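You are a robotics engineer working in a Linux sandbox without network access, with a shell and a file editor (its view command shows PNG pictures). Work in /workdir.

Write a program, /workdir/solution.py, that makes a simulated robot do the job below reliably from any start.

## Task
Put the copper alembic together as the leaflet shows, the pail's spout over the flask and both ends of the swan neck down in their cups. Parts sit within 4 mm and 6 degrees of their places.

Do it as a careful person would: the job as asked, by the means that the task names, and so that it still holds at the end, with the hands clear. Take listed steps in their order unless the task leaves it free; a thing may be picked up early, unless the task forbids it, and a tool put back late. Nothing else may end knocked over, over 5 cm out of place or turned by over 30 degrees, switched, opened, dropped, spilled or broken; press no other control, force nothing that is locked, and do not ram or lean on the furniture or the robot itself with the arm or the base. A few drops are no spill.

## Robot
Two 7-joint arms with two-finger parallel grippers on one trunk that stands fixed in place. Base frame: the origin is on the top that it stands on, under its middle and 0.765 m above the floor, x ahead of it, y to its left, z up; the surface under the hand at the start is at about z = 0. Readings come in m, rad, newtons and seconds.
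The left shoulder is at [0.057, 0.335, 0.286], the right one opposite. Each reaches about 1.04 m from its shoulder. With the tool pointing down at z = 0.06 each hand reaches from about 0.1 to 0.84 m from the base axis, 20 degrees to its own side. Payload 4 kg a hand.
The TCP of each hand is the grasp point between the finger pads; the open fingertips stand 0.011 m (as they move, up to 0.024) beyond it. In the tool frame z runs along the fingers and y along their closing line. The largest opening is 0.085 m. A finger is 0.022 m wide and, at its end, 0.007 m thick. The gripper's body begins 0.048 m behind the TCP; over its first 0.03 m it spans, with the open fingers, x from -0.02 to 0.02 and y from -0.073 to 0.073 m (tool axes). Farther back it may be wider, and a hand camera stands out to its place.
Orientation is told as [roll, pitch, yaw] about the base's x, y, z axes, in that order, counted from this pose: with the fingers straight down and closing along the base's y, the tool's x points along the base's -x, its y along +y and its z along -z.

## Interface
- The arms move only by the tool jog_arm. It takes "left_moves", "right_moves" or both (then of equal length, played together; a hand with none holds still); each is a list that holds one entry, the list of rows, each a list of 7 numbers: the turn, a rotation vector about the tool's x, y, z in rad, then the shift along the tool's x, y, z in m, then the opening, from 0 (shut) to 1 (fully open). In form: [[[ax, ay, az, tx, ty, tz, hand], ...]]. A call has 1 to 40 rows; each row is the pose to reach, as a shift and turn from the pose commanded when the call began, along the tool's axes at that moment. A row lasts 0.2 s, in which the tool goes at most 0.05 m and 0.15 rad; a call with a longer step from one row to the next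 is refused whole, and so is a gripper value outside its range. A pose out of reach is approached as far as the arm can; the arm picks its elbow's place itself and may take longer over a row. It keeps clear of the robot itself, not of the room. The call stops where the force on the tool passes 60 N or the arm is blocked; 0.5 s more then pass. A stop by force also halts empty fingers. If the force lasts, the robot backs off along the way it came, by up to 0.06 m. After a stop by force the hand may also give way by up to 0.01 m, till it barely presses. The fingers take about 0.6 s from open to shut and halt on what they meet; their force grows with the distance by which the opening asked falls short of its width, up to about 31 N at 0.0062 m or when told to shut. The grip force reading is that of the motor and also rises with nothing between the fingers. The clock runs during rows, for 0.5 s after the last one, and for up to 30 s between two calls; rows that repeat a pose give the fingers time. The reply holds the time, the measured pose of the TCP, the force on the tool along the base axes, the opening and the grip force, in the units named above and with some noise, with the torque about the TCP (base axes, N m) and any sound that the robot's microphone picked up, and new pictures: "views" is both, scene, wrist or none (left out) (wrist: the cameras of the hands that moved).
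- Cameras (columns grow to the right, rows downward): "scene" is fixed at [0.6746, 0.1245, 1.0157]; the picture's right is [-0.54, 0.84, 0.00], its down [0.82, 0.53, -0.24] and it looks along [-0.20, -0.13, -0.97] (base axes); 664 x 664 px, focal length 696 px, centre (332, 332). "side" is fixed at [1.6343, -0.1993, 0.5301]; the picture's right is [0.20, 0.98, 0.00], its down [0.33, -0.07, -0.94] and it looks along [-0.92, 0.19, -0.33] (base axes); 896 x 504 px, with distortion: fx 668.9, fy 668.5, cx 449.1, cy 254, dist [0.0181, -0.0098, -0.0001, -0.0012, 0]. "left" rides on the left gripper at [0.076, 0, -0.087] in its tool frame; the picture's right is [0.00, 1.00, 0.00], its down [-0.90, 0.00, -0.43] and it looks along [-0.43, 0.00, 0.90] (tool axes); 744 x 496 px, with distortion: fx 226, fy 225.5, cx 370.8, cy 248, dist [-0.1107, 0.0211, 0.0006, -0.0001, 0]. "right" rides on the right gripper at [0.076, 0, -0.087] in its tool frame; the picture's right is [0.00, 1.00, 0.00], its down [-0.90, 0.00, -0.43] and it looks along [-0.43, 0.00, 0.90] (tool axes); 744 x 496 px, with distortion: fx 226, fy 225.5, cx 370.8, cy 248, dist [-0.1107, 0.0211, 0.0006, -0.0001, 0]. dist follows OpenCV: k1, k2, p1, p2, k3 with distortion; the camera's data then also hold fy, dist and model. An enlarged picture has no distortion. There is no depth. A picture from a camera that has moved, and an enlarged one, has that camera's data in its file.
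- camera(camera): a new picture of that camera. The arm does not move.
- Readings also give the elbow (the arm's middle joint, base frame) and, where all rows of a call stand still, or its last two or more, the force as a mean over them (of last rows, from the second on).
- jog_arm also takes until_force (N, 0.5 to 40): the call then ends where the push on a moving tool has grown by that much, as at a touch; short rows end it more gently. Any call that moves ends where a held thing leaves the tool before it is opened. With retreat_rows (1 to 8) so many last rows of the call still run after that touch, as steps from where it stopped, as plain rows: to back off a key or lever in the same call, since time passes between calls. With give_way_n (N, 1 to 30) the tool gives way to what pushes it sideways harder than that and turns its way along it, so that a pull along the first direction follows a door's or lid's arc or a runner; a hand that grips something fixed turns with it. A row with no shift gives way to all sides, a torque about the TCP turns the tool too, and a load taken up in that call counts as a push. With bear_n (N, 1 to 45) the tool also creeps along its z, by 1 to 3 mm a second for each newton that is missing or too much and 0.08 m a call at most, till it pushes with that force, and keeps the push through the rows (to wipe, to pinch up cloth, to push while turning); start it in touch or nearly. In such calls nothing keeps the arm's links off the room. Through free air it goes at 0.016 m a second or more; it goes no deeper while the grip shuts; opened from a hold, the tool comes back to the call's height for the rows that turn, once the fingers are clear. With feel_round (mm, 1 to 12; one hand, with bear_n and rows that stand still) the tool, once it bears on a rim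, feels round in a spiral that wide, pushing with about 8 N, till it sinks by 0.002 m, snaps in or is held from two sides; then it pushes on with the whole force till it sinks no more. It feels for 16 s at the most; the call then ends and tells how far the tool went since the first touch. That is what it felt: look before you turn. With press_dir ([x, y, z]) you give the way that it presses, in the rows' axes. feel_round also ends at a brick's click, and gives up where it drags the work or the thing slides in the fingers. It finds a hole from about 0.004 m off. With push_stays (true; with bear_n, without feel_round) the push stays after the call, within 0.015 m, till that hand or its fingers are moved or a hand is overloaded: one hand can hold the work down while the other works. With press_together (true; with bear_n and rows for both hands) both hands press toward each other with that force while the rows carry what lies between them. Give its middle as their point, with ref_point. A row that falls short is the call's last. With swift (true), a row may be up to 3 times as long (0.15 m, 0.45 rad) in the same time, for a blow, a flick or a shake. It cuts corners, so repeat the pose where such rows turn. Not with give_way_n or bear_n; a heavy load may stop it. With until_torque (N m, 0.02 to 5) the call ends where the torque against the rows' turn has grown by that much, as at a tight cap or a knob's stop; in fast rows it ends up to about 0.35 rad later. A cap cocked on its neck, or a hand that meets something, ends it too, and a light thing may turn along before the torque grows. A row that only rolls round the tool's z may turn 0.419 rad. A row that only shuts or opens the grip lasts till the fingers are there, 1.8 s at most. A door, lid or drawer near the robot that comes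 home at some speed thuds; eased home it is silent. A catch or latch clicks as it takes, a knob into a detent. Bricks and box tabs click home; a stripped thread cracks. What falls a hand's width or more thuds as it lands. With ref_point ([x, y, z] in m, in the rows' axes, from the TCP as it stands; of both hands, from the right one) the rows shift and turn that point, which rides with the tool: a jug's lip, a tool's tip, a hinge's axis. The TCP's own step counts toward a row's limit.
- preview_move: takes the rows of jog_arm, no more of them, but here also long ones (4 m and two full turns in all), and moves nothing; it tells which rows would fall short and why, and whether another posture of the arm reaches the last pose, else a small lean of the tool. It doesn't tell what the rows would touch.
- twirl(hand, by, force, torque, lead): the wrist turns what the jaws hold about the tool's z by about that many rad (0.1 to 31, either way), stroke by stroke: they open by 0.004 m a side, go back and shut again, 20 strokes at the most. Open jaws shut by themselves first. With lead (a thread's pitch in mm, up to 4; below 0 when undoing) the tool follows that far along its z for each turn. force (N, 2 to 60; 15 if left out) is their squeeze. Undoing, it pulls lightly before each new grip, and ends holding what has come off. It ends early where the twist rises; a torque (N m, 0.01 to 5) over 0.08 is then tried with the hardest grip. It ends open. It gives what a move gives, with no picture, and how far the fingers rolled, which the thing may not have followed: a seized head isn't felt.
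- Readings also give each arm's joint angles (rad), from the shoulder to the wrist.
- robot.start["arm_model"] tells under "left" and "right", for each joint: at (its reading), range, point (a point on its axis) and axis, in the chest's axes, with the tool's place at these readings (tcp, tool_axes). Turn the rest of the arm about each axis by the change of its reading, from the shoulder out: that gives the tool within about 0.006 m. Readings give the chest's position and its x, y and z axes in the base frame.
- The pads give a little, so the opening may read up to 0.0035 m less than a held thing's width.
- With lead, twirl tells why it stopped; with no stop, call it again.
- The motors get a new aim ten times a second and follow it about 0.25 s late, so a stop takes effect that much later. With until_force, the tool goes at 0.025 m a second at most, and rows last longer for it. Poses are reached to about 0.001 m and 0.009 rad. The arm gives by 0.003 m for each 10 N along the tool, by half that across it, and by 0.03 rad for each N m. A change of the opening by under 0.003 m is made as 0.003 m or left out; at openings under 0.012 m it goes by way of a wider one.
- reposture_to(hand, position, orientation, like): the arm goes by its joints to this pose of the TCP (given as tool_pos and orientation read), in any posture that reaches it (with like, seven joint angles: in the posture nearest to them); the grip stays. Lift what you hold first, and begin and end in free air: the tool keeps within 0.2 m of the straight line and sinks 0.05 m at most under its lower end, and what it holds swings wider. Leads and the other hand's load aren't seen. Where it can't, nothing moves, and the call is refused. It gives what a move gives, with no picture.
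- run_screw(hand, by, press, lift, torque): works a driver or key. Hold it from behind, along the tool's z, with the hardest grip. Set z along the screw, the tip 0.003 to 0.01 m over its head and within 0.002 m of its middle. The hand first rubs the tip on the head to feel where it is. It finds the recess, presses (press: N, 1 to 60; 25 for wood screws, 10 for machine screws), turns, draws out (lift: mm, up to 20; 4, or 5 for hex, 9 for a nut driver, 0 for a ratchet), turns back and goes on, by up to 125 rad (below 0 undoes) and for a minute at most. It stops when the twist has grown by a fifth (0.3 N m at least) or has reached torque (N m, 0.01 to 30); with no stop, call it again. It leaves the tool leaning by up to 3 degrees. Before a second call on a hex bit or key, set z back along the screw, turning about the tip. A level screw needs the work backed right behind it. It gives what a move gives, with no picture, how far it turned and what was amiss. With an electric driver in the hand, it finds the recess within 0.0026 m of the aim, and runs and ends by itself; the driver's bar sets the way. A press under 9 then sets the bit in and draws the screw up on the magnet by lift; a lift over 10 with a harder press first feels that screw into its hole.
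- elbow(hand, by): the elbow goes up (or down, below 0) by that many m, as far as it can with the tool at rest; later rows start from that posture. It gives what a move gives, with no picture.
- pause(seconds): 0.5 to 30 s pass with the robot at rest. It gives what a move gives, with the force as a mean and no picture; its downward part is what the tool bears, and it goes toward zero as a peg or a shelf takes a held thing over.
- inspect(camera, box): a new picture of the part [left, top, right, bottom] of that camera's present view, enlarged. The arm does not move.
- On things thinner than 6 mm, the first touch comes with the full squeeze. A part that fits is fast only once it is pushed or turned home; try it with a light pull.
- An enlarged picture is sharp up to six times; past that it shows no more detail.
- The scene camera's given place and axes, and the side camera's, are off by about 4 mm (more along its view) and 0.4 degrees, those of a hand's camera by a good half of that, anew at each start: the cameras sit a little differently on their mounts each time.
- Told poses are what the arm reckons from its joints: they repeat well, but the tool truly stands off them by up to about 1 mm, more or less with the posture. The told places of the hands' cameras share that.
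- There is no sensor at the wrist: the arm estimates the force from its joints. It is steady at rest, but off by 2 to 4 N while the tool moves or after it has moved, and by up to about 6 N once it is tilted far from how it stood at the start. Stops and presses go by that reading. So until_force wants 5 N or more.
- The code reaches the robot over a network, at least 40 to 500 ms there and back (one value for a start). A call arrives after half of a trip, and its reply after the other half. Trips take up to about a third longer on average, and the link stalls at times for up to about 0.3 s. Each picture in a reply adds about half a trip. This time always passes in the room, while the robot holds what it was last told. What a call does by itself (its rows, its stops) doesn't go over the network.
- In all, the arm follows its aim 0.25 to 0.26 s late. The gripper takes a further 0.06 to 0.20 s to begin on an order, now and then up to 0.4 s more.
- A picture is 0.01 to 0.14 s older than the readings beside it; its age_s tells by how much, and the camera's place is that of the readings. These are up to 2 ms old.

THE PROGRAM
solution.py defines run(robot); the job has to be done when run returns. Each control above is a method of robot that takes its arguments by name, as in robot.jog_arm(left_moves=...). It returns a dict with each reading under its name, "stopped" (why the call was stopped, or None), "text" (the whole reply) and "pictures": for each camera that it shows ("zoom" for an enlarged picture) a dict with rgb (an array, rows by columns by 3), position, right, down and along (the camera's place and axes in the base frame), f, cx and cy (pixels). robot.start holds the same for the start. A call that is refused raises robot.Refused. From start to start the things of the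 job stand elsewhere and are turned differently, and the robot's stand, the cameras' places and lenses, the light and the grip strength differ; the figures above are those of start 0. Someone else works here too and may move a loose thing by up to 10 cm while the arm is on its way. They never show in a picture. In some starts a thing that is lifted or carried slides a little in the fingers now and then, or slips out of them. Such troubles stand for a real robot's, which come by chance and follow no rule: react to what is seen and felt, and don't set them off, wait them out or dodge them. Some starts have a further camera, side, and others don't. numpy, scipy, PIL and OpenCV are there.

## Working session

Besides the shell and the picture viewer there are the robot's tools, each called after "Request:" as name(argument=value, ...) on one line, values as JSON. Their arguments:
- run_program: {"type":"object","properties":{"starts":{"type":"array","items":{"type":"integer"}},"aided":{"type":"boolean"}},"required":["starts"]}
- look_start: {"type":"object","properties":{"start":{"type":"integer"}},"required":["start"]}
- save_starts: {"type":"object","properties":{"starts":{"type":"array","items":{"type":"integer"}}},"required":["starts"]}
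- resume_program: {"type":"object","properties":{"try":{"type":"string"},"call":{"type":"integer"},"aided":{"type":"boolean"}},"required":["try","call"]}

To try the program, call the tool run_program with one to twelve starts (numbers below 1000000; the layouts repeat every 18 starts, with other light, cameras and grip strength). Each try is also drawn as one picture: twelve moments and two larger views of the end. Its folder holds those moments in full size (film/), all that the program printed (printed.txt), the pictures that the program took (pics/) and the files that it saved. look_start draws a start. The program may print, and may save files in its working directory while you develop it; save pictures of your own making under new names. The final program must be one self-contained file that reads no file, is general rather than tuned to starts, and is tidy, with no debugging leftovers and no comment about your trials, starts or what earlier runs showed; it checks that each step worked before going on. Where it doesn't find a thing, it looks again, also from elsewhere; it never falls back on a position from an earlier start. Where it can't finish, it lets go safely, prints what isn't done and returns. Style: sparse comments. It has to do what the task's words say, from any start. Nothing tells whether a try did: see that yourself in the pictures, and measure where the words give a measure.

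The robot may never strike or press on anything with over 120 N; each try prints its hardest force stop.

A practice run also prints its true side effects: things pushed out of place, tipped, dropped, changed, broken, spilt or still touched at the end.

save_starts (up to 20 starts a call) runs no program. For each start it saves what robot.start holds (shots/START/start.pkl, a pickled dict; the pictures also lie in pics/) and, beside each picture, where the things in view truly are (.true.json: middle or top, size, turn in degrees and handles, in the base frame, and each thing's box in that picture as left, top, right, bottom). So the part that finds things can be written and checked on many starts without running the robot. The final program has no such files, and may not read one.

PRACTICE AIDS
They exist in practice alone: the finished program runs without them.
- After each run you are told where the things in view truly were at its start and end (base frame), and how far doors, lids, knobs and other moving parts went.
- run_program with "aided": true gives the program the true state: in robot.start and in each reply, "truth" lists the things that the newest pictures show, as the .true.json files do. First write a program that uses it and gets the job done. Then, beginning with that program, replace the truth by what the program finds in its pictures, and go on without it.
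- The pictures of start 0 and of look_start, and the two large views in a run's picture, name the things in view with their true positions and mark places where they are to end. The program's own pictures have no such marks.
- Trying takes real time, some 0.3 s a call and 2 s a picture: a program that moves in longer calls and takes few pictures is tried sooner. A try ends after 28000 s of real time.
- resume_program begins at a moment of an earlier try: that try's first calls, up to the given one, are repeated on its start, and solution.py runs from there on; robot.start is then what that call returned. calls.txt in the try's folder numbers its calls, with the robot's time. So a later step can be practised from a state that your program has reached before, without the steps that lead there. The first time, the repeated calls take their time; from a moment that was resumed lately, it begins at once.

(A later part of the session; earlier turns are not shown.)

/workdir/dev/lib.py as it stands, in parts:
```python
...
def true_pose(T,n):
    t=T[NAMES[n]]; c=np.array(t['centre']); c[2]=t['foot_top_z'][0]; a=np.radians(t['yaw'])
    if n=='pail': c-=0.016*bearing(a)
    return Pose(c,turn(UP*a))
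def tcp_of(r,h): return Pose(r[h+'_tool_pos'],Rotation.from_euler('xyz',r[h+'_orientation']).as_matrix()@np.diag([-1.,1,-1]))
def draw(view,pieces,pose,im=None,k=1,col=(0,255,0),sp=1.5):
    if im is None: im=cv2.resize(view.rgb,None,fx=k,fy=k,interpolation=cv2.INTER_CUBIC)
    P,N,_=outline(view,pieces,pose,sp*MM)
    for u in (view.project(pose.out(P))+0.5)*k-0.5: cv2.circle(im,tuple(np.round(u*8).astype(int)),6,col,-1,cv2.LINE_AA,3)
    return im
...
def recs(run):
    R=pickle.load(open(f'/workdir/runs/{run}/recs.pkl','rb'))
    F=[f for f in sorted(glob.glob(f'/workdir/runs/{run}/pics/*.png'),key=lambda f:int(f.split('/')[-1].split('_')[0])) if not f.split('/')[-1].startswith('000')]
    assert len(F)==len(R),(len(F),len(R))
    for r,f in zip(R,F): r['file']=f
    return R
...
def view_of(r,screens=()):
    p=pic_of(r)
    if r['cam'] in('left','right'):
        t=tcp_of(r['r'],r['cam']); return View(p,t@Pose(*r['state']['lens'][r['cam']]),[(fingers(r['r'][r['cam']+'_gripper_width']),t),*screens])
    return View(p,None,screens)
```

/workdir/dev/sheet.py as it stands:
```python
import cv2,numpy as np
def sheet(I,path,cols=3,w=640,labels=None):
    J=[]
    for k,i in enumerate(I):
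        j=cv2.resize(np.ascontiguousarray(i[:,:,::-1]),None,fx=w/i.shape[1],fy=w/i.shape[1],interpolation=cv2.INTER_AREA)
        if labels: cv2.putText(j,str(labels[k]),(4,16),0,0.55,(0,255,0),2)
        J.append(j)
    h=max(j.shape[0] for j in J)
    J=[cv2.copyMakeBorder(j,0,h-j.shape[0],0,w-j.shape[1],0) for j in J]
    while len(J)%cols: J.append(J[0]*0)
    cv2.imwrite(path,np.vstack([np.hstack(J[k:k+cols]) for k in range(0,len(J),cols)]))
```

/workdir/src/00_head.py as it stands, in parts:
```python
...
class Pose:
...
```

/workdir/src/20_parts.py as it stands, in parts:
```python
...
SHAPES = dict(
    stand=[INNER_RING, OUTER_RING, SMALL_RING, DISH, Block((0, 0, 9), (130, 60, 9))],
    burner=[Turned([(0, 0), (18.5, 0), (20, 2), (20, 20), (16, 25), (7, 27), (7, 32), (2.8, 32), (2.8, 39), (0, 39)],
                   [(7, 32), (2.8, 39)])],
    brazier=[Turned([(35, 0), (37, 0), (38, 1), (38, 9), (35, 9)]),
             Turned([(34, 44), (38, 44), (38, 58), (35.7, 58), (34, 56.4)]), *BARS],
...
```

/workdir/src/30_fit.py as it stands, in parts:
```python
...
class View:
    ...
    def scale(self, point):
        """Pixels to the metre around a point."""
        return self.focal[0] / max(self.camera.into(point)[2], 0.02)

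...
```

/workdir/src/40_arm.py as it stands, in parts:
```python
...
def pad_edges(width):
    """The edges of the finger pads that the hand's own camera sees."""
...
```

```bash
cd /workdir && grep -h calib runs/015_start*/log.txt; sed -n 3,40p runs/015_start36/log.txt | cut -c1-170 | grep -v straighten | head -24; cd dev; cat > g6.py <<'EOF'
from lib import *
ims=[]
for run,calls in (('015_start11',(292,296,303)),('015_start13',(241,248))):
    for r in recs(run):
        if r['call'] in calls:
            v=view_of(r); T=r['truth']; tp=true_pose(T,'helmet'); im=draw(v,SHAPES['helmet'],tp,sp=3)
            h=r['state']['held']; p=tcp_of(r['r'],'left')@Pose(h[1],h[2]) if h else Pose(*r['state']['things']['neck'])
            im=draw(v,SHAPES['neck'],p,im,col=(0,255,255),sp=3); ims.append(im); print(run,r['call'],r['cam'],im.shape,v.scale(p.p))
R=[r for r in recs('015_start36') if r['tag']=='calib']
for r in R[1:]:
    v=view_of(r); v.screens=[]; ims.append(draw(v,pad_edges(0.085),tcp_of(r['r'],r['cam'])))
ims=[cv2.resize(i,(660,440)) for i in ims]
cv2.imwrite('/workdir/view/a.png',np.vstack([np.hstack(ims[:3]),np.hstack(ims[3:6])])[:,:,::-1])
EOF
python g6.py
```

```text
[6 21s] calib left e1.73 s1.00 [ 2.4 -1.5 -5.2] [ 1.3 -0.4 -1.4]
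[12 36s] calib right e1.75 s1.00 [ 0.7 -3.2  1.6] [ 0.5 -0.1  0.9]
[6 22s] calib left e1.75 s1.00 [-0.8 -0.1  1.8] [-0.7 -0.6  1. ]
[12 38s] calib right e1.78 s1.00 [-1.6 -1.9  0.1] [-1.2  0.3 -0.1]
[6 14s] calib left e1.38 s1.00 [ 4.4 -2.1 -2.3] [ 0.  -0.4  0.5]
[12 30s] calib right e1.73 s1.00 [-2.8 -2.3 -2.1] [-3.2 -0.9  2.2]
[6 20s] calib left e1.70 s1.00 [2.1 1.2 1. ] [ 2.2 -0.6 -0.7]
[12 34s] calib right e1.77 s1.00 [-1.7 -1.7 -1.4] [ 0.  -1.3  0.3]
[12 30s] calib right e1.73 s1.00 [-2.8 -2.3 -2.1] [-3.2 -0.9  2.2]
[38 88s] SEARCH 1.0 stan 150|tray 142|seco 120|leaf 197 E4 cpu 14
[38 88s] SEARCH 1.0 burn 132|braz 166|boil 162|siev 132|colu 178|helm 154 E3|flas 103|pail 156|coil 102|neck 113 E3 cpu 17
[41 126s]   see examine stand : stand e1.02 s1.00 shift [ 2.3 -0.3 -0. ] vs truth [ 0.  -0.5 -0. ] yaw -0
[41 126s] PLAN burner right [ 825. -117.   40.] head 15->59 tilt 20 cost 0.98 cpu 0.1
[43 132s]   see take burner : burner e1.33 s1.00 shift [ 0.4  0.8 -0. ] vs truth [-0.9  0.3 -0. ] yaw -134
[45 138s]   guarded True err [-0.  -0.3 -0.1] F [ 0.7 -1.7  0.5]
[46 138s]   see take burner : burner e1.48 s1.00 shift [0.3 0.3 0. ] vs truth [-0.6  0.6  0. ] yaw -134
[50 152s]   hand e1.12 s1.00 shift [-0.   0.1  0.2] turn [-0.   0.2 -0. ] w 39.6 
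[50 152s]   see put burner : stand e1.33 s1.00 shift [0.2 0.4 0. ] vs truth [ 0.2 -0.1  0. ] yaw -0
[53 156s]   hand e1.48 s1.00 shift [ 0.2  0.  -0.4] turn [ 0.  -0.1  0. ] w 39.6 
[55 160s]   guarded True err [ 0.4 -0.   1.9] F [-1.5 -1.9  3.7]
[59 166s]   sits burner True e1.44 s1.00 off [1.6 0.2 1.9] lean 1.5 vs truth [0.6 0.8 1.9] yaw -133 [0.018, 0.057]
[62 172s]   see examine brazier : brazier e0.99 s1.00 shift [ 1.3  0.2 -0. ] vs truth [-0.   0.1 -0. ] yaw 180
[62 172s] PLAN brazier left [607.  17.  55.] head -30->-33 tilt 0 cost 0.04 cpu 0.2
[66 187s]   see take brazier : brazier e0.62 s1.00 shift [-2.2  0.1  0. ] vs truth [-2.2  0.2 -0. ] yaw 179
[66 187s] TROUBLE in believe : the brazier is not where it was
[68 192s]   sits burner True e1.47 s1.00 off [-2.4  1.4  3.1] lean 0.4 vs truth [-3.3  2.1  3.1] yaw -133 [0.018, 0.057]
[81 226s] SEARCH 1.0 braz 168|boil 161|siev 136|colu 176|helm 156|flas 101 E3|pail 159|coil 103|neck 119 E4 cpu 16
[83 246s]   see examine brazier : brazier e1.03 s1.00 shift [ 1.4  0.2 -0. ] vs truth [-0.1  0.4 -0. ] yaw -180
[83 246s] PLAN brazier left [607.  17.  55.] head -30->-34 tilt 0 cost 0.04 cpu 0.2
[87 262s]   see take brazier : brazier e0.62 s1.00 shift [-2.2  2.  -0. ] vs truth [-2.3  2.4 -0. ] yaw -179
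[87 262s] TROUBLE in believe : the brazier is not where it was
[90 269s]   sits burner False e1.43 s1.00 off [-2.3  1.1  3.7] lean 0.4 vs truth [-3.2  1.7  3.7] yaw -133 [0.018, 0.057]
015_start11 292 right (500, 744, 3) 1905.5111743590487
015_start11 296 right (500, 744, 3) 2130.8492042788707
015_start11 303 right (500, 744, 3) 2146.3938188089696
015_start13 241 right (500, 744, 3) 2148.9774445218104
015_start13 248 right (500, 744, 3) 2149.4638242394813
```

View /workdir/view/a.png

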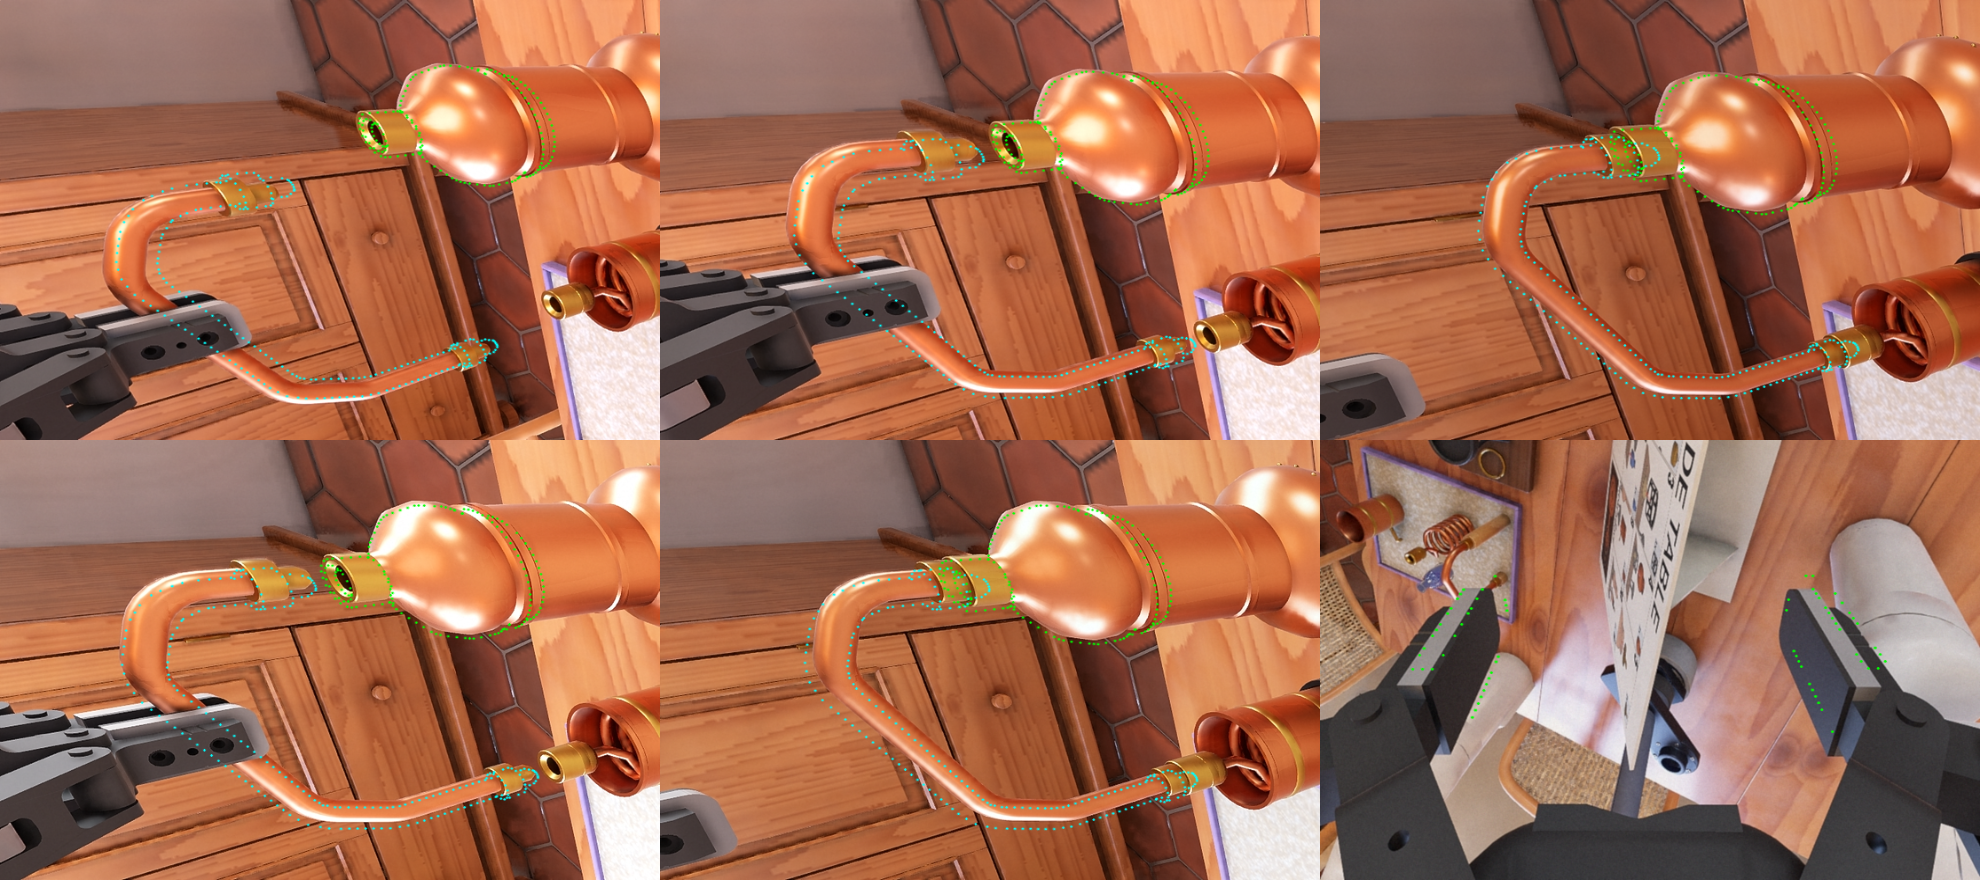

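```bash
cd /workdir && wc -l src/*.py dev/tail.py && cat src/00_head.py src/10_shapes.py src/20_parts.py
```

```text
   77 src/00_head.py
  143 src/10_shapes.py
  104 src/20_parts.py
  155 src/30_fit.py
  206 src/40_arm.py
   89 src/50_room.py
  117 src/60_find.py
  152 src/70_table.py
  356 src/80_job.py
  123 dev/tail.py
 1522 total
"""Builds the table alembic from its ten parts, in the order of the leaflet.

The parts are found and measured by laying models of their outlines over the pictures.
Grips and ways are chosen with a model of the hand and of what stands around it.
"""
from dataclasses import dataclass
from functools import cache, cached_property

import cv2
import numpy as np
from scipy import ndimage
from scipy.spatial.transform import Rotation

MM = 0.001
UP = np.array([0.0, 0.0, 1.0])


def unit(v):
    return v / np.maximum(np.linalg.norm(v, axis=-1, keepdims=True), 1e-12)


def wrap(angle):
    return (angle + np.pi) % (2 * np.pi) - np.pi


def turn(vector):
    return Rotation.from_rotvec(vector).as_matrix()


def turn_of(matrix):
    return Rotation.from_matrix(matrix).as_rotvec()


def bearing(angle):
    return np.array([np.cos(angle), np.sin(angle), 0.0])


class Pose:
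    def __init__(self, p=(0, 0, 0), R=None):
        self.p = np.array(p, float)
        self.R = np.eye(3) if R is None else R

    def __matmul__(self, other):
        return Pose(self.out(other.p), self.R @ other.R)

    def inv(self):
        return Pose(-self.p @ self.R, self.R.T)

    def out(self, points):
        return np.asarray(points) @ self.R.T + self.p

    def into(self, points):
        return (np.asarray(points) - self.p) @ self.R

    def moved(self, shift):
        return Pose(self.p + shift, self.R)

    def spun(self, angle):
        return Pose(self.p, self.R @ turn(angle * UP))

    def toward(self, other, share):
        return Pose(self.p + share * (other.p - self.p), turn(share * turn_of(other.R @ self.R.T)) @ self.R)

    @property
    def yaw(self):
        return np.arctan2(self.R[1, 0], self.R[0, 0])

    @property
    def lean(self):
        return np.arccos(np.clip(self.R[2, 2], -1, 1))


def apart(a, b):
    """The distance and the angle between two poses."""
    return np.array([np.linalg.norm(a.p - b.p), np.arccos(np.clip((np.sum(a.R * b.R) - 1) / 2, -1, 1))])


# ---------------------------------------------------------------- shapes

class Turned:
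    """A solid of revolution. Its profile (radius, height in mm) runs counter-clockwise."""
    CELL, MARGIN = 0.2 * MM, 4 * MM

    def __init__(self, profile, creases=(), at=0.0, clear=False):
        self.profile = np.array(profile, float) * MM
        self.at = np.array([at * MM, 0, 0])
        self.clear = clear
        self.crease = np.array([corner in creases for corner in profile])
        self.side = np.roll(self.profile, -1, 0) - self.profile
        self.normal = unit(self.side[:, ::-1] * [1, -1])
        self.corner = np.array([0, self.profile[:, 1].min() - self.MARGIN])
        cells = (self.profile - self.corner) / self.CELL
        size = (cells.max(0) + self.MARGIN / self.CELL).astype(int)
        mask = np.zeros(size[::-1], np.uint8)
        cv2.fillPoly(mask, [np.round(cells * 16).astype(np.int32)], 1, shift=4)
        self.deep = ndimage.distance_transform_edt(mask) * self.CELL > 0.5 * MM

    def edges(self, eye, spacing):
        eye = eye - self.at
        points, tangents = [np.zeros((0, 3))], [np.zeros((0, 3))]
        for k, (r, z) in enumerate(self.profile):
            if r > 0:
                angle = np.linspace(0, 2 * np.pi, max(16, int(2 * np.pi * r / spacing)), False)
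                radial = np.stack([np.cos(angle), np.sin(angle), 0 * angle], 1)
                facing = [n[0] * (radial @ eye - r) + n[1] * (eye[2] - z) > 0
                          for n in self.normal[[k - 1, k]]]
                keep = (facing[0] | facing[1]) if self.crease[k] else (facing[0] ^ facing[1])
                points.append((radial * r + z * UP)[keep])
                tangents.append(np.cross(UP, radial)[keep])
            n, length = self.normal[k], np.linalg.norm(self.side[k])
            if n[0] > 0.05 and length > spacing:
                cosine = (r - n[1] * (eye[2] - z) / n[0]) / max(np.hypot(*eye[:2]), 1e-6)
                if abs(cosine) < 1:
                    count = int(length / spacing)
                    line = self.profile[k] + np.outer((np.arange(count) + 0.5) / count, self.side[k])
                    for sign in (-1, 1):
                        frame = np.array([bearing(np.arctan2(eye[1], eye[0]) + sign * np.arccos(cosine)), UP])
                        points.append(line @ frame)
                        tangents.append(np.tile(self.side[k] / length @ frame, (count, 1)))
        return np.vstack(points) + self.at, np.vstack(tangents)

    def hides(self, points, eye):
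        if self.clear:
            return np.zeros(len(points), bool)
        start, way = points - self.at, unit(eye - points)
        low, high = self.profile.min(0), self.profile.max(0)
        middle, radius = UP * (low[1] + high[1]) / 2, np.hypot(high[0], (high[1] - low[1]) / 2)
        nearest = np.sum((middle - start) * way, 1)
        near = np.linalg.norm(start + nearest[:, None] * way - middle, axis=1) < radius
        steps = nearest[near, None] + np.arange(-radius, radius, 0.9 * MM)
        ray = start[near, None] + steps[..., None] * way[near, None]
        column = np.minimum(np.hypot(ray[..., 0], ray[..., 1]) / self.CELL, self.deep.shape[1] - 1)
        row = np.clip((ray[..., 2] - self.corner[1]) / self.CELL, 0, self.deep.shape[0] - 1)
        ahead = (steps > 0) & (steps < np.linalg.norm(eye - points[near], axis=1)[:, None])
        near[near] = (self.deep[np.rint(row).astype(int), np.rint(column).astype(int)] & ahead).any(1)
        return near

    def skin(self, spacing):
        rings = []
        for corner, side in zip(self.profile, self.side):
            for share in np.linspace(0, 1, int(np.linalg.norm(side) / spacing) + 1, False):
                r, z = corner + share * side
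                angle = np.linspace(0, 2 * np.pi, int(2 * np.pi * r / spacing) + 1, False)
                rings.append(np.stack([r * np.cos(angle), r * np.sin(angle), z + 0 * angle], 1))
        return np.vstack(rings) + self.at


class Tube:
    """A round tube along a path (x, y, z in mm)."""

    def __init__(self, path, radius):
        path = np.array(path, float) * MM
        run = np.r_[0, np.cumsum(np.linalg.norm(np.diff(path, axis=0), axis=1))]
        stations = np.arange(0, run[-1], MM)
        self.core = np.stack([np.interp(stations, run, path[:, k]) for k in range(3)], 1)
        self.tangent = unit(np.gradient(self.core, axis=0))
        self.radius = radius * MM

    def edges(self, eye, spacing):
        every = max(1, int(round(spacing / MM)))
        core, tangent = self.core[::every], self.tangent[::every]
        across = np.cross(tangent, unit(eye - core))
        keep = np.linalg.norm(across, axis=1) > 0.25
        core, tangent, across = core[keep], tangent[keep], unit(across[keep]) * self.radius
        return np.vstack([core + across, core - across]), np.vstack([tangent, tangent])

    def hides(self, points, eye):
        way, core = unit(eye - points), self.core[::2]
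        along = way @ core.T - np.sum(way * points, 1)[:, None]
        apart = np.sum(points ** 2, 1)[:, None] + np.sum(core ** 2, 1) - 2 * points @ core.T
        return ((apart - along ** 2 < (0.85 * self.radius) ** 2) & (along > self.radius)).any(1)

    def skin(self, spacing):
        every = max(1, int(spacing / MM))
        return (self.core[::every, None] + unit(np.indices((3, 3, 3)).reshape(3, -1).T - 1.0) * self.radius).reshape(-1, 3)


class Block:
    """A box, given by its middle and half sizes in mm."""

    def __init__(self, middle, half, turned=(0, 0, 0)):
        self.pose = Pose(np.array(middle) * MM, turn(turned))
        self.half = np.array(half) * MM

    def edges(self, eye, spacing):
        eye = self.pose.into(eye)
        points, tangents = [np.zeros((0, 3))], [np.zeros((0, 3))]
        for a, b, c in ((0, 1, 2), (1, 2, 0), (2, 0, 1)):
            line = np.arange(spacing / 2 - self.half[a], self.half[a], spacing)
            for sb, sc in ((1, 1), (1, -1), (-1, 1), (-1, -1)):
                if (sb * eye[b] > self.half[b]) != (sc * eye[c] > self.half[c]):
                    edge = np.zeros((len(line), 3))
                    edge[:, a], edge[:, b], edge[:, c] = line, sb * self.half[b], sc * self.half[c]
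                    points.append(edge)
                    tangents.append(np.tile(np.eye(3)[a], (len(line), 1)))
        return self.pose.out(np.vstack(points)), np.vstack(tangents) @ self.pose.R.T

    def hides(self, points, eye):
        start = self.pose.into(points)
        way = self.pose.into(eye) - start + 1e-12
        half = self.half - 0.4 * MM
        a, b = (-half - start) / way, (half - start) / way
        return np.maximum(np.minimum(a, b).max(1), 0) < np.minimum(np.maximum(a, b).min(1), 1)

    def skin(self, spacing):
        lines = [np.linspace(-h, h, int(2 * h / spacing) + 2) for h in self.half]
        grid = np.stack(np.meshgrid(*lines), -1).reshape(-1, 3)
        return self.pose.out(grid[(np.abs(grid) > self.half - 1e-9).any(1)])


def hidden(points, eye, things):
    """Which of the points the things, pairs of pieces and pose, hide from the eye."""
    result = np.zeros(len(points), bool)
    for pieces, pose in things:
        local, local_eye = pose.into(points), pose.into(eye)
        for piece in pieces:
            result[~result] = piece.hides(local[~result], local_eye)
    return result


def cup(top):
    return [(10, top - 0.5), (9.6, top), (7.5, top), (5.3, top - 2.2), (5.3, top - 12), (0, top - 12)]


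def ring(inner, outer, low, high, at=0.0):
    profile = [(inner, low), (outer, low), (outer, high), (inner + 1.1, high), (inner, high - 1.1)]
    return Turned(profile, profile[2:], at)


def ferrule(at, tip):
    profile = [(0, 0), (2.8, 0), (4.5, 3), (4.5, 10), (7.5, 10), (7.5, 19), (0, 19)]
    return Turned([(r, z + tip) for r, z in profile], [(7.5, 19 + tip)], at)


def post(at, top):
    return Turned([(0, -4), (10.3, -4), (10.3, top), (0, top)], [(10.3, top)], at)


def helix(radius, low, high, turns):
    angle = np.linspace(0, 2 * np.pi * turns, 200)
    return list(zip(radius * np.cos(angle), radius * np.sin(angle), np.linspace(low, high, 200)))


INNER_RING, OUTER_RING = ring(20.7, 23.9, 18, 21.6, -68), ring(38.7, 43, 18, 22, -68)
SMALL_RING = ring(18.6, 21.9, 18, 21.8, 102)
DISH = Turned([(0, 88), (34, 88), (34, 98), (30.6, 98), (29.5, 97), (29.5, 92), (0, 92)], [(34, 98), (30.6, 98)], 44)
SPOUT = Tube([(29, 0, 14), (52, 0, 12.4), (55.5, 0, 11.2), (58, 0, 8), (58, 0, 4)], 2.6)
BARS = [Block((*(36 * bearing(a)[:2]), 26.5), (2, 4, 17.5), a * UP) for a in np.radians(range(0, 360, 60))]
HELIX = Tube(helix(23, 2.5, 57, 5), 2.5)
LEAD = Tube([(23, 0, 57), (17.6, 12.2, 60.3), (4.4, 6.4, 62.2), (0, 0, 67), (0, 0, 84)], 2.5)
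TRAY = [Block((side * 117, 0, 6.3), (2.4, 149.4, 6.3)) for side in (1, -1)] + [
    Block((0, side * 147, 6.3), (119.4, 2.4, 6.3)) for side in (1, -1)] + [Block((0, 0, 4), (116, 146, 4))]

SHAPES = dict(
    stand=[INNER_RING, OUTER_RING, SMALL_RING, DISH, Block((0, 0, 9), (130, 60, 9))],
    burner=[Turned([(0, 0), (18.5, 0), (20, 2), (20, 20), (16, 25), (7, 27), (7, 32), (2.8, 32), (2.8, 39), (0, 39)],
                   [(7, 32), (2.8, 39)])],
    brazier=[Turned([(35, 0), (37, 0), (38, 1), (38, 9), (35, 9)]),
             Turned([(34, 44), (38, 44), (38, 58), (35.7, 58), (34, 56.4)]), *BARS],
    boiler=[Turned([(0, 0), (30.5, 0), (33.5, 3), (33.5, 8), (39, 8), (45, 20), (47.5, 33), (46.3, 46), (39, 60),
                    (28, 68), (28, 88), (26.8, 88), (25.5, 86), (25.5, 66), (20, 66), (20, 10), (0, 10)],
                   [(28, 88), (26.8, 88), (20, 66)])],
    sieve=[Turned([(0, 0), (23.5, 0), (24.1, 0.6), (24.1, 3), (6, 3), (6, 27.8), (4.8, 29), (0, 29)], [(4.8, 29)])],
    column=[Turned([(0, 0), (23, 0), (25, 2), (25, 10), (29, 10), (29, 14), (28, 15), (28, 56), (29, 60), (26.8, 60),
                    (25.4, 57.5), (25.4, 44), (0, 44)], [(29, 60), (26.8, 60)])],
    helmet=[Turned([(0, 0), (23, 0), (25, 2), (25, 10), (28, 10), (28, 12.5), (26.5, 14), (29.5, 20), (30, 28),
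                    (27, 38), (18.5, 46), (10.5, 51), (9, 55), (10, 55)] + cup(68), cup(68)[2:4])],
    flask=[Turned([(0, 0), (16, 0), (18, 2), (18, 28), (15, 37), (8, 44), (8, 54), (9.5, 56), (7, 56), (7, 50), (0, 50)],
                  [(9.5, 56), (7, 56)])],
    pail=[Turned([(0, 0), (27.5, 0), (29, 1.5), (29, 72), (30, 75), (27.4, 75), (26.4, 72), (26.4, 3), (0, 3)],
                 [(30, 75), (27.4, 75)]), SPOUT],
    coil=[Turned([(0, 84), (8, 84), (10, 87)] + cup(105), cup(105)[2:4]), HELIX, LEAD],
    neck=[ferrule(-56, 64), ferrule(56, 0),
          Tube([(x, 0, z) for x, z in [(-56, 83), (-56, 97), (-54.6, 101.8), (-52, 107.5), (-45, 113.3), (-33, 118.5),
                                       (-27, 119.6), (-21, 118.8), (38, 94.1), (42.7, 91.2), (46.6, 85.8), (54.7, 67),
                                       (56, 61), (56, 19)]], 5)],
    rack=[post(-56, 74), post(56, 10)],
    tray=TRAY,
    second_tray=TRAY,
    leaflet=[Block((0, -19, 132.5), (211, 0.6, 152), (-0.511, 0, 0))])

# The logarithms of red to green, of blue to green and of green.
COPPER, BRASS, FELT = (0.52, -0.37, 4.7), (0.31, -0.62, 4.95), (0.08, -0.05, 5.25)
TINTS = dict(stand=(0.33, -0.21, 4.6), tray=FELT, second_tray=FELT, leaflet=(0.1, -0.06, 5.25), boiler=COPPER,
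             pail=COPPER, column=(0.53, -0.12, 4.45), helmet=COPPER, brazier=(0.13, -0.04, 4.45), sieve=BRASS,
             burner=BRASS, flask=(0.08, 0.11, 5.0), coil=COPPER, neck=COPPER)


@dataclass
class Part:
    """How a part is held and where it belongs. Lengths are in mm, heights over its foot."""
    base: str             # what it rests on
    seat: tuple           # its place in the frame of that
    socket: list          # the pieces of the base that receive it
    depth: float          # how far it sinks in
    width: float          # across the grip
    grip: float           # height of the middle of the grip
    floor: float          # the fingers stay above this
    mark: list = None     # the pieces that show how it is turned
    ways: int = 24        # in how many ways round it can be seated


PARTS = dict(
    burner=Part("stand", (-68, 0, 18), [INNER_RING, OUTER_RING], 4, 40, 16, 8),
    brazier=Part("stand", (-68, 0, 18), [OUTER_RING], 4, 76, 47, 30, BARS, 6),
    boiler=Part("brazier", (0, 0, 49), SHAPES["brazier"][:2], 9, 56, 78, 69),
    sieve=Part("boiler", (0, 0, 66), SHAPES["boiler"], 22, 12, 24, 8),
    column=Part("boiler", (0, 0, 78), SHAPES["boiler"], 10, 57, 45, 20),
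    helmet=Part("column", (0, 0, 50), SHAPES["column"], 10, 20, 61, 52),
    flask=Part("stand", (102, 0, 18), [SMALL_RING], 4, 36, 21, 9),
    pail=Part("stand", (44, 0, 92), [DISH], 6, 59, 61, 30, [SPOUT], 1),
    coil=Part("pail", (0, 0, 3), SHAPES["pail"][:1], 72, 20, 96, 80, [LEAD], 1),
    neck=Part("coil", (-56, 0, 95), SHAPES["coil"][:1], 10, 10, 106, 90, SHAPES["neck"], 1))


@cache
def skin(name, spacing):
    return np.vstack([piece.skin(spacing) for piece in SHAPES[name]])


def height_of(name):
    return skin(name, 8 * MM)[:, 2].max()
```

```bash
cd /workdir && cat src/30_fit.py src/40_arm.py
```

```text
# ---------------------------------------------------------------- measuring in pictures

class View:
    """A picture with its camera, and the things that may stand in its way."""

    def __init__(self, picture, camera=None, screens=()):
        axes = np.stack([picture["right"], picture["down"], picture["along"]], 1)
        self.camera = camera or Pose(picture["position"], Rotation.from_matrix(axes).as_matrix())
        self.focal = np.array([picture["f"], picture.get("fy", picture["f"])])
        self.centre = np.array([picture["cx"], picture["cy"]]) - 0.5
        self.dist = picture.get("dist", np.zeros(5))
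        self.rgb = picture["rgb"]
        self.size = np.array(self.rgb.shape[1::-1])
        self.screens = list(screens)
        self.softened = {}

    def project(self, points):
        local = self.camera.into(points)
        flat = local[..., :2] / np.maximum(local[..., 2:], 1e-3)
        square = np.minimum(np.sum(flat ** 2, -1, keepdims=True), 9)
        return flat * (1 + self.dist[0] * square + self.dist[1] * square ** 2) * self.focal + self.centre

    def shows(self, pixels, margin=2):
        return np.all((pixels > margin) & (pixels < self.size - 1 - margin), -1)

    def scale(self, point):
        """Pixels to the metre around a point."""
        return self.focal[0] / max(self.camera.into(point)[2], 0.02)

    def sample(self, pixels, blur=0.7):
        blur = max(0.7, round(blur * 2) / 2)
        if blur not in self.softened:
            self.softened[blur] = cv2.GaussianBlur(np.sqrt(self.rgb.astype(np.float32) + 20) * 22, (0, 0), blur)
        return cv2.remap(self.softened[blur], pixels.astype(np.float32), None, cv2.INTER_LINEAR,
                         borderMode=cv2.BORDER_REPLICATE)


def outline(view, pieces, pose, spacing, whole=None):
    """The visible edge points of a thing, in its own frame, and their normals in the picture."""
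    eye = pose.into(view.camera.p)
    points, tangents = (np.vstack(x) for x in zip(*(piece.edges(eye, spacing) for piece in pieces)))
    total = len(points)
    keep = view.shows(view.project(pose.out(points)), 4)
    keep[keep] = ~hidden(pose.out(points[keep]), view.camera.p, [(whole or pieces, pose)])
    total -= np.sum(view.shows(view.project(pose.out(points)), 4) & ~keep)
    keep[keep] = ~hidden(pose.out(points[keep]), view.camera.p, view.screens)
    points, tangents = points[keep], tangents[keep]
    along = view.project(pose.out(points + tangents * 0.1 * MM)) - view.project(pose.out(points))
    return points, unit(along[:, ::-1] * [1, -1]), len(points) / max(total, 1)


def slopes(view, pixels, normals, reach, blur):
    """How sharply the colour changes along each normal, at whole pixels within the reach."""
    steps = np.arange(-reach - 1, reach + 2)
    colours = view.sample(pixels[:, None] + steps[:, None] * normals[:, None], blur)
    return np.linalg.norm(colours[:, 2:] - colours[:, :-2], axis=2) / 2


def agreement(view, pixels, normals, blur):
    """From 1 where an edge runs along the outline to -1 where one crosses it."""
    across, along = (np.linalg.norm(view.sample(pixels + way, blur) - view.sample(pixels - way, blur), axis=2)
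                     for way in (normals, normals[:, ::-1] * [1, -1]))
    return (across - along) / (across + along + 16 / blur)


@dataclass
class Fit:
    pose: Pose
    match: float = 0.0   # share of the visible outline that lies on an edge
    seen: float = 0.0    # share of the outline that is in view
    agreement: float = 0.0

    @property
    def evidence(self):
        return self.match + self.agreement


def slide(view, pieces, pose, reach, axes=None):
    """Tries the thing at shifts within the reach, level unless axes are given; gives the best."""
    points, normals, _ = outline(view, pieces, pose, 2 * MM)
    if len(points) < 12:
        return pose
    points = pose.out(points)
    axes = np.eye(3)[:2] if axes is None else np.array(axes)
    scale = view.scale(points.mean(0))
    step = max(reach / 14, 0.7 / scale, 0.3 * MM)
    line = np.arange(-np.ceil(reach / step), np.ceil(reach / step) + 1) * step
    shifts = np.stack(np.meshgrid(*[line] * len(axes)), -1).reshape(-1, len(axes))
    shifts = shifts[np.linalg.norm(shifts, axis=1) <= reach + step / 2] @ axes
    score = agreement(view, view.project(points + shifts[:, None]), normals, max(0.7, 0.5 * step * scale))
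    return pose.moved(shifts[np.argmax(score.mean(1))])


def swivel(views, marks, pieces, pose, angles):
    """Turns a standing thing by that one of the angles at which its marks lie best on the edges."""
    def merit(pose):
        total = 0.0
        for view in views:
            points, normals, _ = outline(view, marks, pose, 2 * MM, pieces)
            if len(points):
                blur = max(0.7, 0.8 * MM * view.scale(pose.p))
                total += np.sum(agreement(view, view.project(pose.out(points))[None], normals, blur) - 0.1)
        return total

    return max((pose.spun(angle) for angle in angles), key=merit)


def refine(views, pieces, pose, freedom, windows=(1.5, 1.0, 0.6, 0.45), pivot=(0, 0, 0), axes=np.eye(3)):
    """Pulls the outline onto the edges. Freedom: how far it may shift (m) and turn (rad), by axis."""
    origin, freedom = pose, np.maximum(freedom, 1e-6)
    offset = np.zeros(6)

    def placed(offset):
        R = turn(axes @ offset[3:]) @ origin.R
        return Pose(origin.out(pivot) + axes @ offset[:3] - R @ pivot, R)

    for window in windows:
        rows, misses, weights, hits, seen, runs = [], [], [], [], [], []
        for view in views:
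            scale = view.scale(pose.out(pivot))
            points, normals, share = outline(view, pieces, pose, max(MM, 3 / scale))
            seen.append(share)
            if len(points) < 12:
                continue
            pixels = view.project(pose.out(points))
            reach = int(max(2.0, window * MM * scale)) + 1
            slope = slopes(view, pixels, normals, reach, max(0.7, 0.12 * MM * scale))
            steps = np.arange(1 - reach, reach)
            peaks = (slope[:, 1:-1] >= slope[:, :-2]) & (slope[:, 1:-1] > slope[:, 2:])
            merit = peaks * np.sqrt(slope[:, 1:-1]) * np.exp(-(steps / reach) ** 2)
            best = merit.argmax(1)
            a, b, c = (slope[np.arange(len(best)), best + k] for k in range(3))
            miss = steps[best] + np.clip(0.5 * (a - c) / np.minimum(a - 2 * b + c, -1e-6), -0.5, 0.5)
            strength = (merit.max(1) > 0) * b ** 2 / (b ** 2 + 16)
            rates = [np.sum((view.project(placed(offset + d).out(points)) - pixels) * normals, 1) / 1e-5
                     for d in np.eye(6) * 1e-5]
            tolerance = max(0.8, 0.3 * MM * scale)
            rows.append(np.stack(rates, 1) / tolerance)
            misses.append(miss / tolerance)
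            weights.append(strength)
            hits.append((strength > 0.25) & (np.abs(miss) < tolerance))
            runs.append(agreement(view, pixels[None], normals, max(0.7, 0.2 * MM * scale))[0])
        if not rows:
            return Fit(pose)
        rows, misses, weights = np.vstack(rows), np.concatenate(misses), np.concatenate(weights)
        change = np.zeros(6)
        for softness in (3 * window, 2 * window, 1.5 * window, 1.5 * window):
            weight = 0.2 * weights / (1 + ((misses - rows @ change) / softness) ** 2) ** 2
            change = np.linalg.solve((rows.T * weight) @ rows + np.diag(freedom ** -2),
                                     (rows.T * weight) @ misses - offset / freedom ** 2)
        offset = offset + change
        pose = placed(offset)
    return Fit(pose, float(np.concatenate(hits).mean()), max(seen), float(np.concatenate(runs).mean()))


# ---------------------------------------------------------------- the arms

OPEN = 0.085
TOLD_ZERO = np.diag([-1.0, 1.0, -1.0])
FINGERS_DOWN = np.diag([1.0, -1.0, -1.0])
UPPER_ARM, FOREARM, WRIST = 0.4208, 0.3143, 0.3097


class Trouble(Exception):
    """A step did not work out."""


class NoWay(Trouble):
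    """An arm cannot get there, and has not moved."""


def attitude(heading, tilt=0.0):
    """Fingers down and the camera toward the heading; the tilt swings the fingertips that way."""
    return turn(heading * UP) @ turn([0, -tilt, 0]) @ FINGERS_DOWN


def fingertip(width):
    """How far the fingertips stand beyond the TCP at this opening."""
    return np.sqrt(0.0575 ** 2 - (width / 2 - 0.0057) ** 2) - 0.0328


def fingers(width):
    def link(side, start, end, broad, thick):
        (y, z), (dy, dz) = np.add(start, end) / 2, np.subtract(end, start)
        return Block((0, side * y, z), (broad, thick, np.hypot(dy, dz) / 2), (-side * np.arctan2(dy, dz), 0, 0))

    half, tip = width / 2 / MM, fingertip(width) / MM
    return [Block((0, 0, -87), (19, 37, 25))] + [link(side, *shape) for side in (1, -1) for shape in (
        ((half + 3.4, tip - 38), (half + 3.4, tip), 11, 3.4),
        ((half + 10, tip - 40), (half + 9, tip - 8), 7.5, 3),
        ((half + 2, tip - 45), (half + 26, tip - 51), 13.5, 6),
        ((13, -77), (half + 8, tip - 46), 19.5, 6),
        ((58 + 0.12 * half, -68 - 0.53 * half), (half + 25, tip - 46), 13.5, 6.5))]


HAND_BODY = np.vstack([piece.skin(14 * MM) for piece in (
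    Turned([(0, -200), (45, -200), (40, -150), (38, -100), (0, -100)]), Block((70, 0, -114), (33, 15, 21)),
    Block((-47, 0, -117), (13, 16, 22)), Block((55, 0, -185), (25, 45, 15)))])


def hand_points(width):
    pieces = fingers(width)
    return np.vstack([HAND_BODY] + [piece.skin(7 * MM if piece.half[1] < 4 * MM else 14 * MM) for piece in pieces])


def pad_edges(width):
    """The edges of the finger pads that the hand's own camera sees."""
    lines = np.array([[(11, 1.75, -36), (11, 1.75, -8)], [(11, 6.8, -36), (11, 6.8, -8)],
                      [(-11, 0.2, -36), (-11, 0.2, -8)], [(11, 2.3, -37.9), (11, 6.4, -37.9)],
                      [(-4, 0.25, 0), (4, 0.25, 0)], [(9, 1.7, -0.6), (9, 5.8, -0.6)]])
    lines = lines + np.array([0, width / 2, fingertip(width)]) / MM
    return [Tube(line * [1, side, 1], 0) for line in lines for side in (1, -1)]


class Arm:
    def __init__(self, robot, side):
        self.robot, self.side = robot, side
        self.sign = 1 if side == "left" else -1
        self.shoulder = np.array([0.06, 0.33 * self.sign, 0.286])
        self.rest = Pose((0.27, 0.3 * self.sign, 0.38),
                         turn(-0.35 * self.sign * bearing(0.6 * self.sign)) @ attitude(0.6 * self.sign))
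        self.partner = np.linspace(self.rest.out(-WRIST * UP), self.rest.p, 7) * [1, -1, 1]
        self.opening = OPEN
        self.read(robot.start)
        self.aim = self.pose
        self.whole = robot.start["pictures"][side]
        self.lens = self.pose.inv() @ View(self.whole).camera

    def read(self, reply):
        def told(name):
            return np.array(reply[f"{self.side}_{name}"])

        self.pose = Pose(told("tool_pos"), Rotation.from_euler("xyz", told("orientation")).as_matrix() @ TOLD_ZERO)
        self.width, self.force = float(told("gripper_width")), told("wrist_force")
        self.joints = told("joint angles")

    def posture(self, pose):
        """The joint angles with the elbow up and the middle line of the links; None if out of easy reach
        or too near the other arm at its rest."""
        wrist = pose.p - WRIST * pose.R[:, 2]
        x, y, z = wrist - self.shoulder
        span, out, azimuth = np.linalg.norm([x, y, z]), np.hypot(x, y), np.arctan2(y, x)
        if not (0.27 < span < 0.728 and out > 0.12 and x > -0.1 and wrist[2] < 0.77):
            return None
        bend = np.arccos((span ** 2 - UPPER_ARM ** 2 - FOREARM ** 2) / (2 * UPPER_ARM * FOREARM))
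        droop = np.arctan2(out, z) - np.arctan2(FOREARM * np.sin(bend), UPPER_ARM + FOREARM * np.cos(bend))
        along = bearing(azimuth) * np.sin(droop + bend) + UP * np.cos(droop + bend)
        across = bearing(azimuth + np.pi / 2)
        m = np.array([np.cross(across, along), across, along]) @ pose.R
        joints = np.array([-azimuth, droop, 0, bend, np.arctan2(m[1, 2], m[0, 2]), np.arccos(m[2, 2]),
                           np.arctan2(-m[2, 1], m[2, 0])]) * [self.sign, 1, 1, 1, self.sign, 1, self.sign]
        if not (0.25 < joints[5] < 1.95 and abs(joints[4]) < 2.0 and abs(joints[6]) < 2.7):
            return None
        line = np.vstack([np.linspace(wrist - FOREARM * along, wrist, 9), np.linspace(wrist, pose.p, 10)[1:]])
        return (joints, line[:12]) if np.linalg.norm(line[:, None] - self.partner, axis=2).min() > 0.21 else None

    def line(self, start, goal, shares):
        """Poses between two others; the hand turns the way round that its wrist allows."""
        ends = []
        for pose in (start, goal):
            swing = unit(np.cross(-UP, pose.R[:, 2])) * np.arccos(np.clip(-pose.R[2, 2], -1, 1))
            outward = np.arctan2(*(pose.p - self.shoulder)[1::-1])
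            heading = outward + wrap(Pose(R=turn(-swing) @ pose.R).yaw - outward)
            ends.append(np.r_[pose.p, turn(-heading * UP) @ swing, heading])
        return [Pose(x[:3], turn(x[6] * UP) @ turn(x[3:6]) @ FINGERS_DOWN)
                for x in ends[0] + np.outer(shares, ends[1] - ends[0])]

    def jog(self, poses, **stops):
        """Goes through the poses, one to a row. Tells whether it got to the end."""
        for first in range(0, len(poses), 40):
            chunk = poses[first:first + 40]
            rows = [[float(x) for x in (*turn_of(step.R), *step.p, self.opening / OPEN)]
                    for step in (self.aim.inv() @ pose for pose in chunk)]
            reply = self.robot.jog_arm(**{f"{self.side}_moves": [rows]}, views="none", **stops)
            self.read(reply)
            self.aim = chunk[-1]
            if reply["stopped"] or "out of reach" in reply["text"] or max(apart(self.pose, self.aim) / [5 * MM, 0.05]) > 1:
                self.aim = self.pose
                return False
        return True

    def paced(self, poses, step):
        """Rows along a chain of poses, easing in and out."""
        times = np.cumsum([0] + [max(apart(a, b) / [step, 0.12]) + 1e-6 for a, b in zip(poses, poses[1:])])
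        share = np.linspace(0, 1, int(1.5 * times[-1]) + 3)[1:]
        places = np.interp((3 - 2 * share) * share ** 2 * times[-1], times, np.arange(len(poses))) - 1e-9
        return [poses[int(at)].toward(poses[int(at) + 1], at % 1) for at in places]

    def go(self, *goals, step=0.03, **stops):
        """Straight to each goal in turn."""
        legs = zip((self.aim, *goals), goals)
        return self.jog([row for a, b in legs for row in self.paced(self.line(a, b, np.linspace(0, 1, 9)), step)], **stops)

    def follow(self, legs, step):
        legs = [leg for leg in legs if max(apart(leg[0], leg[-1])) > 0.3 * MM]
        if not self.jog([row for leg in legs for row in self.paced(leg, step)]):
            raise Trouble(f"the {self.side} arm was stopped on its way")
        self.straighten()

    def grip(self, opening):
        self.opening = min(opening, OPEN)
        self.jog([self.aim] * 3)

    def withdraw(self, rise):
        """Eases the fingers off what they hold, rises and opens."""
        if self.opening == 0:
            self.grip(self.width + 7 * MM)
        self.go(self.aim.moved(rise * UP))
        self.grip(OPEN)

    def straighten(self):
        """Brings the elbow back up, where the plans expect it."""
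        posture = self.posture(self.aim)
        if posture is None or np.abs(posture[0] - self.joints).max() < 0.35:
            return
        try:
            self.read(self.robot.reposture_to(
                hand=self.side, position=self.aim.p.tolist(), like=posture[0].tolist(),
                orientation=Rotation.from_matrix(self.aim.R @ TOLD_ZERO).as_euler("xyz").tolist()))
            self.aim = self.pose
        except self.robot.Refused:
            pass

    def unwind(self):
        """From any start to the rest pose: up, in toward the shoulder, and the camera to the outside."""
        start = self.pose
        high = np.r_[start.p[:2], max(start.p[2], self.rest.p[2] - 0.02)]
        for goal in (high, self.rest.p):
            self.jog(self.paced([self.aim, Pose(goal, self.aim.R)], 0.03))
        twist = -self.sign * self.joints[6]
        self.jog([self.aim @ Pose(R=turn(twist * share * UP)) for share in np.linspace(0, 1, 16)[1:]])
        self.go(self.rest)
        self.straighten()

    def overview(self):
        picture = self.robot.camera(camera=self.side)["pictures"][self.side]
        return View(picture, self.pose @ self.lens, [(fingers(self.width), self.pose)])

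    def view(self, points, screens=()):
        """An enlarged picture from the hand's camera that takes in the points."""
        camera = self.pose @ self.lens
        whole = View(self.whole, camera)
        pixels = np.clip(whole.project(points), 0, whole.size)
        middle = (pixels.min(0) + pixels.max(0)) / 2
        half = np.maximum(np.ptp(pixels, axis=0) / 2 + 8, whole.size / 12)
        box = np.clip([middle - half, middle + half], 0, whole.size).astype(int).ravel().tolist()
        picture = self.robot.inspect(camera=self.side, box=box)["pictures"]["zoom"]
        return View(picture, camera, [(fingers(self.width), self.pose), *screens])

    def calibrate(self):
        """Finds how the camera really sits on the hand, from where it sees the finger pads."""
        edges = pad_edges(self.width)
        view = self.view(self.pose.out(np.vstack([edge.core for edge in edges]) * [2, 1.2, 1]))
        view.screens, view.camera = [], self.lens
        pose = slide(view, edges, Pose(), 7 * MM, np.eye(3))
        fit = refine([view], edges, pose, [3 * MM] * 3 + [0.004] * 3, (0.8, 0.6, 0.4))
        if fit.match > 0.5:
            self.lens = fit.pose.inv() @ self.lens
        return fit
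```

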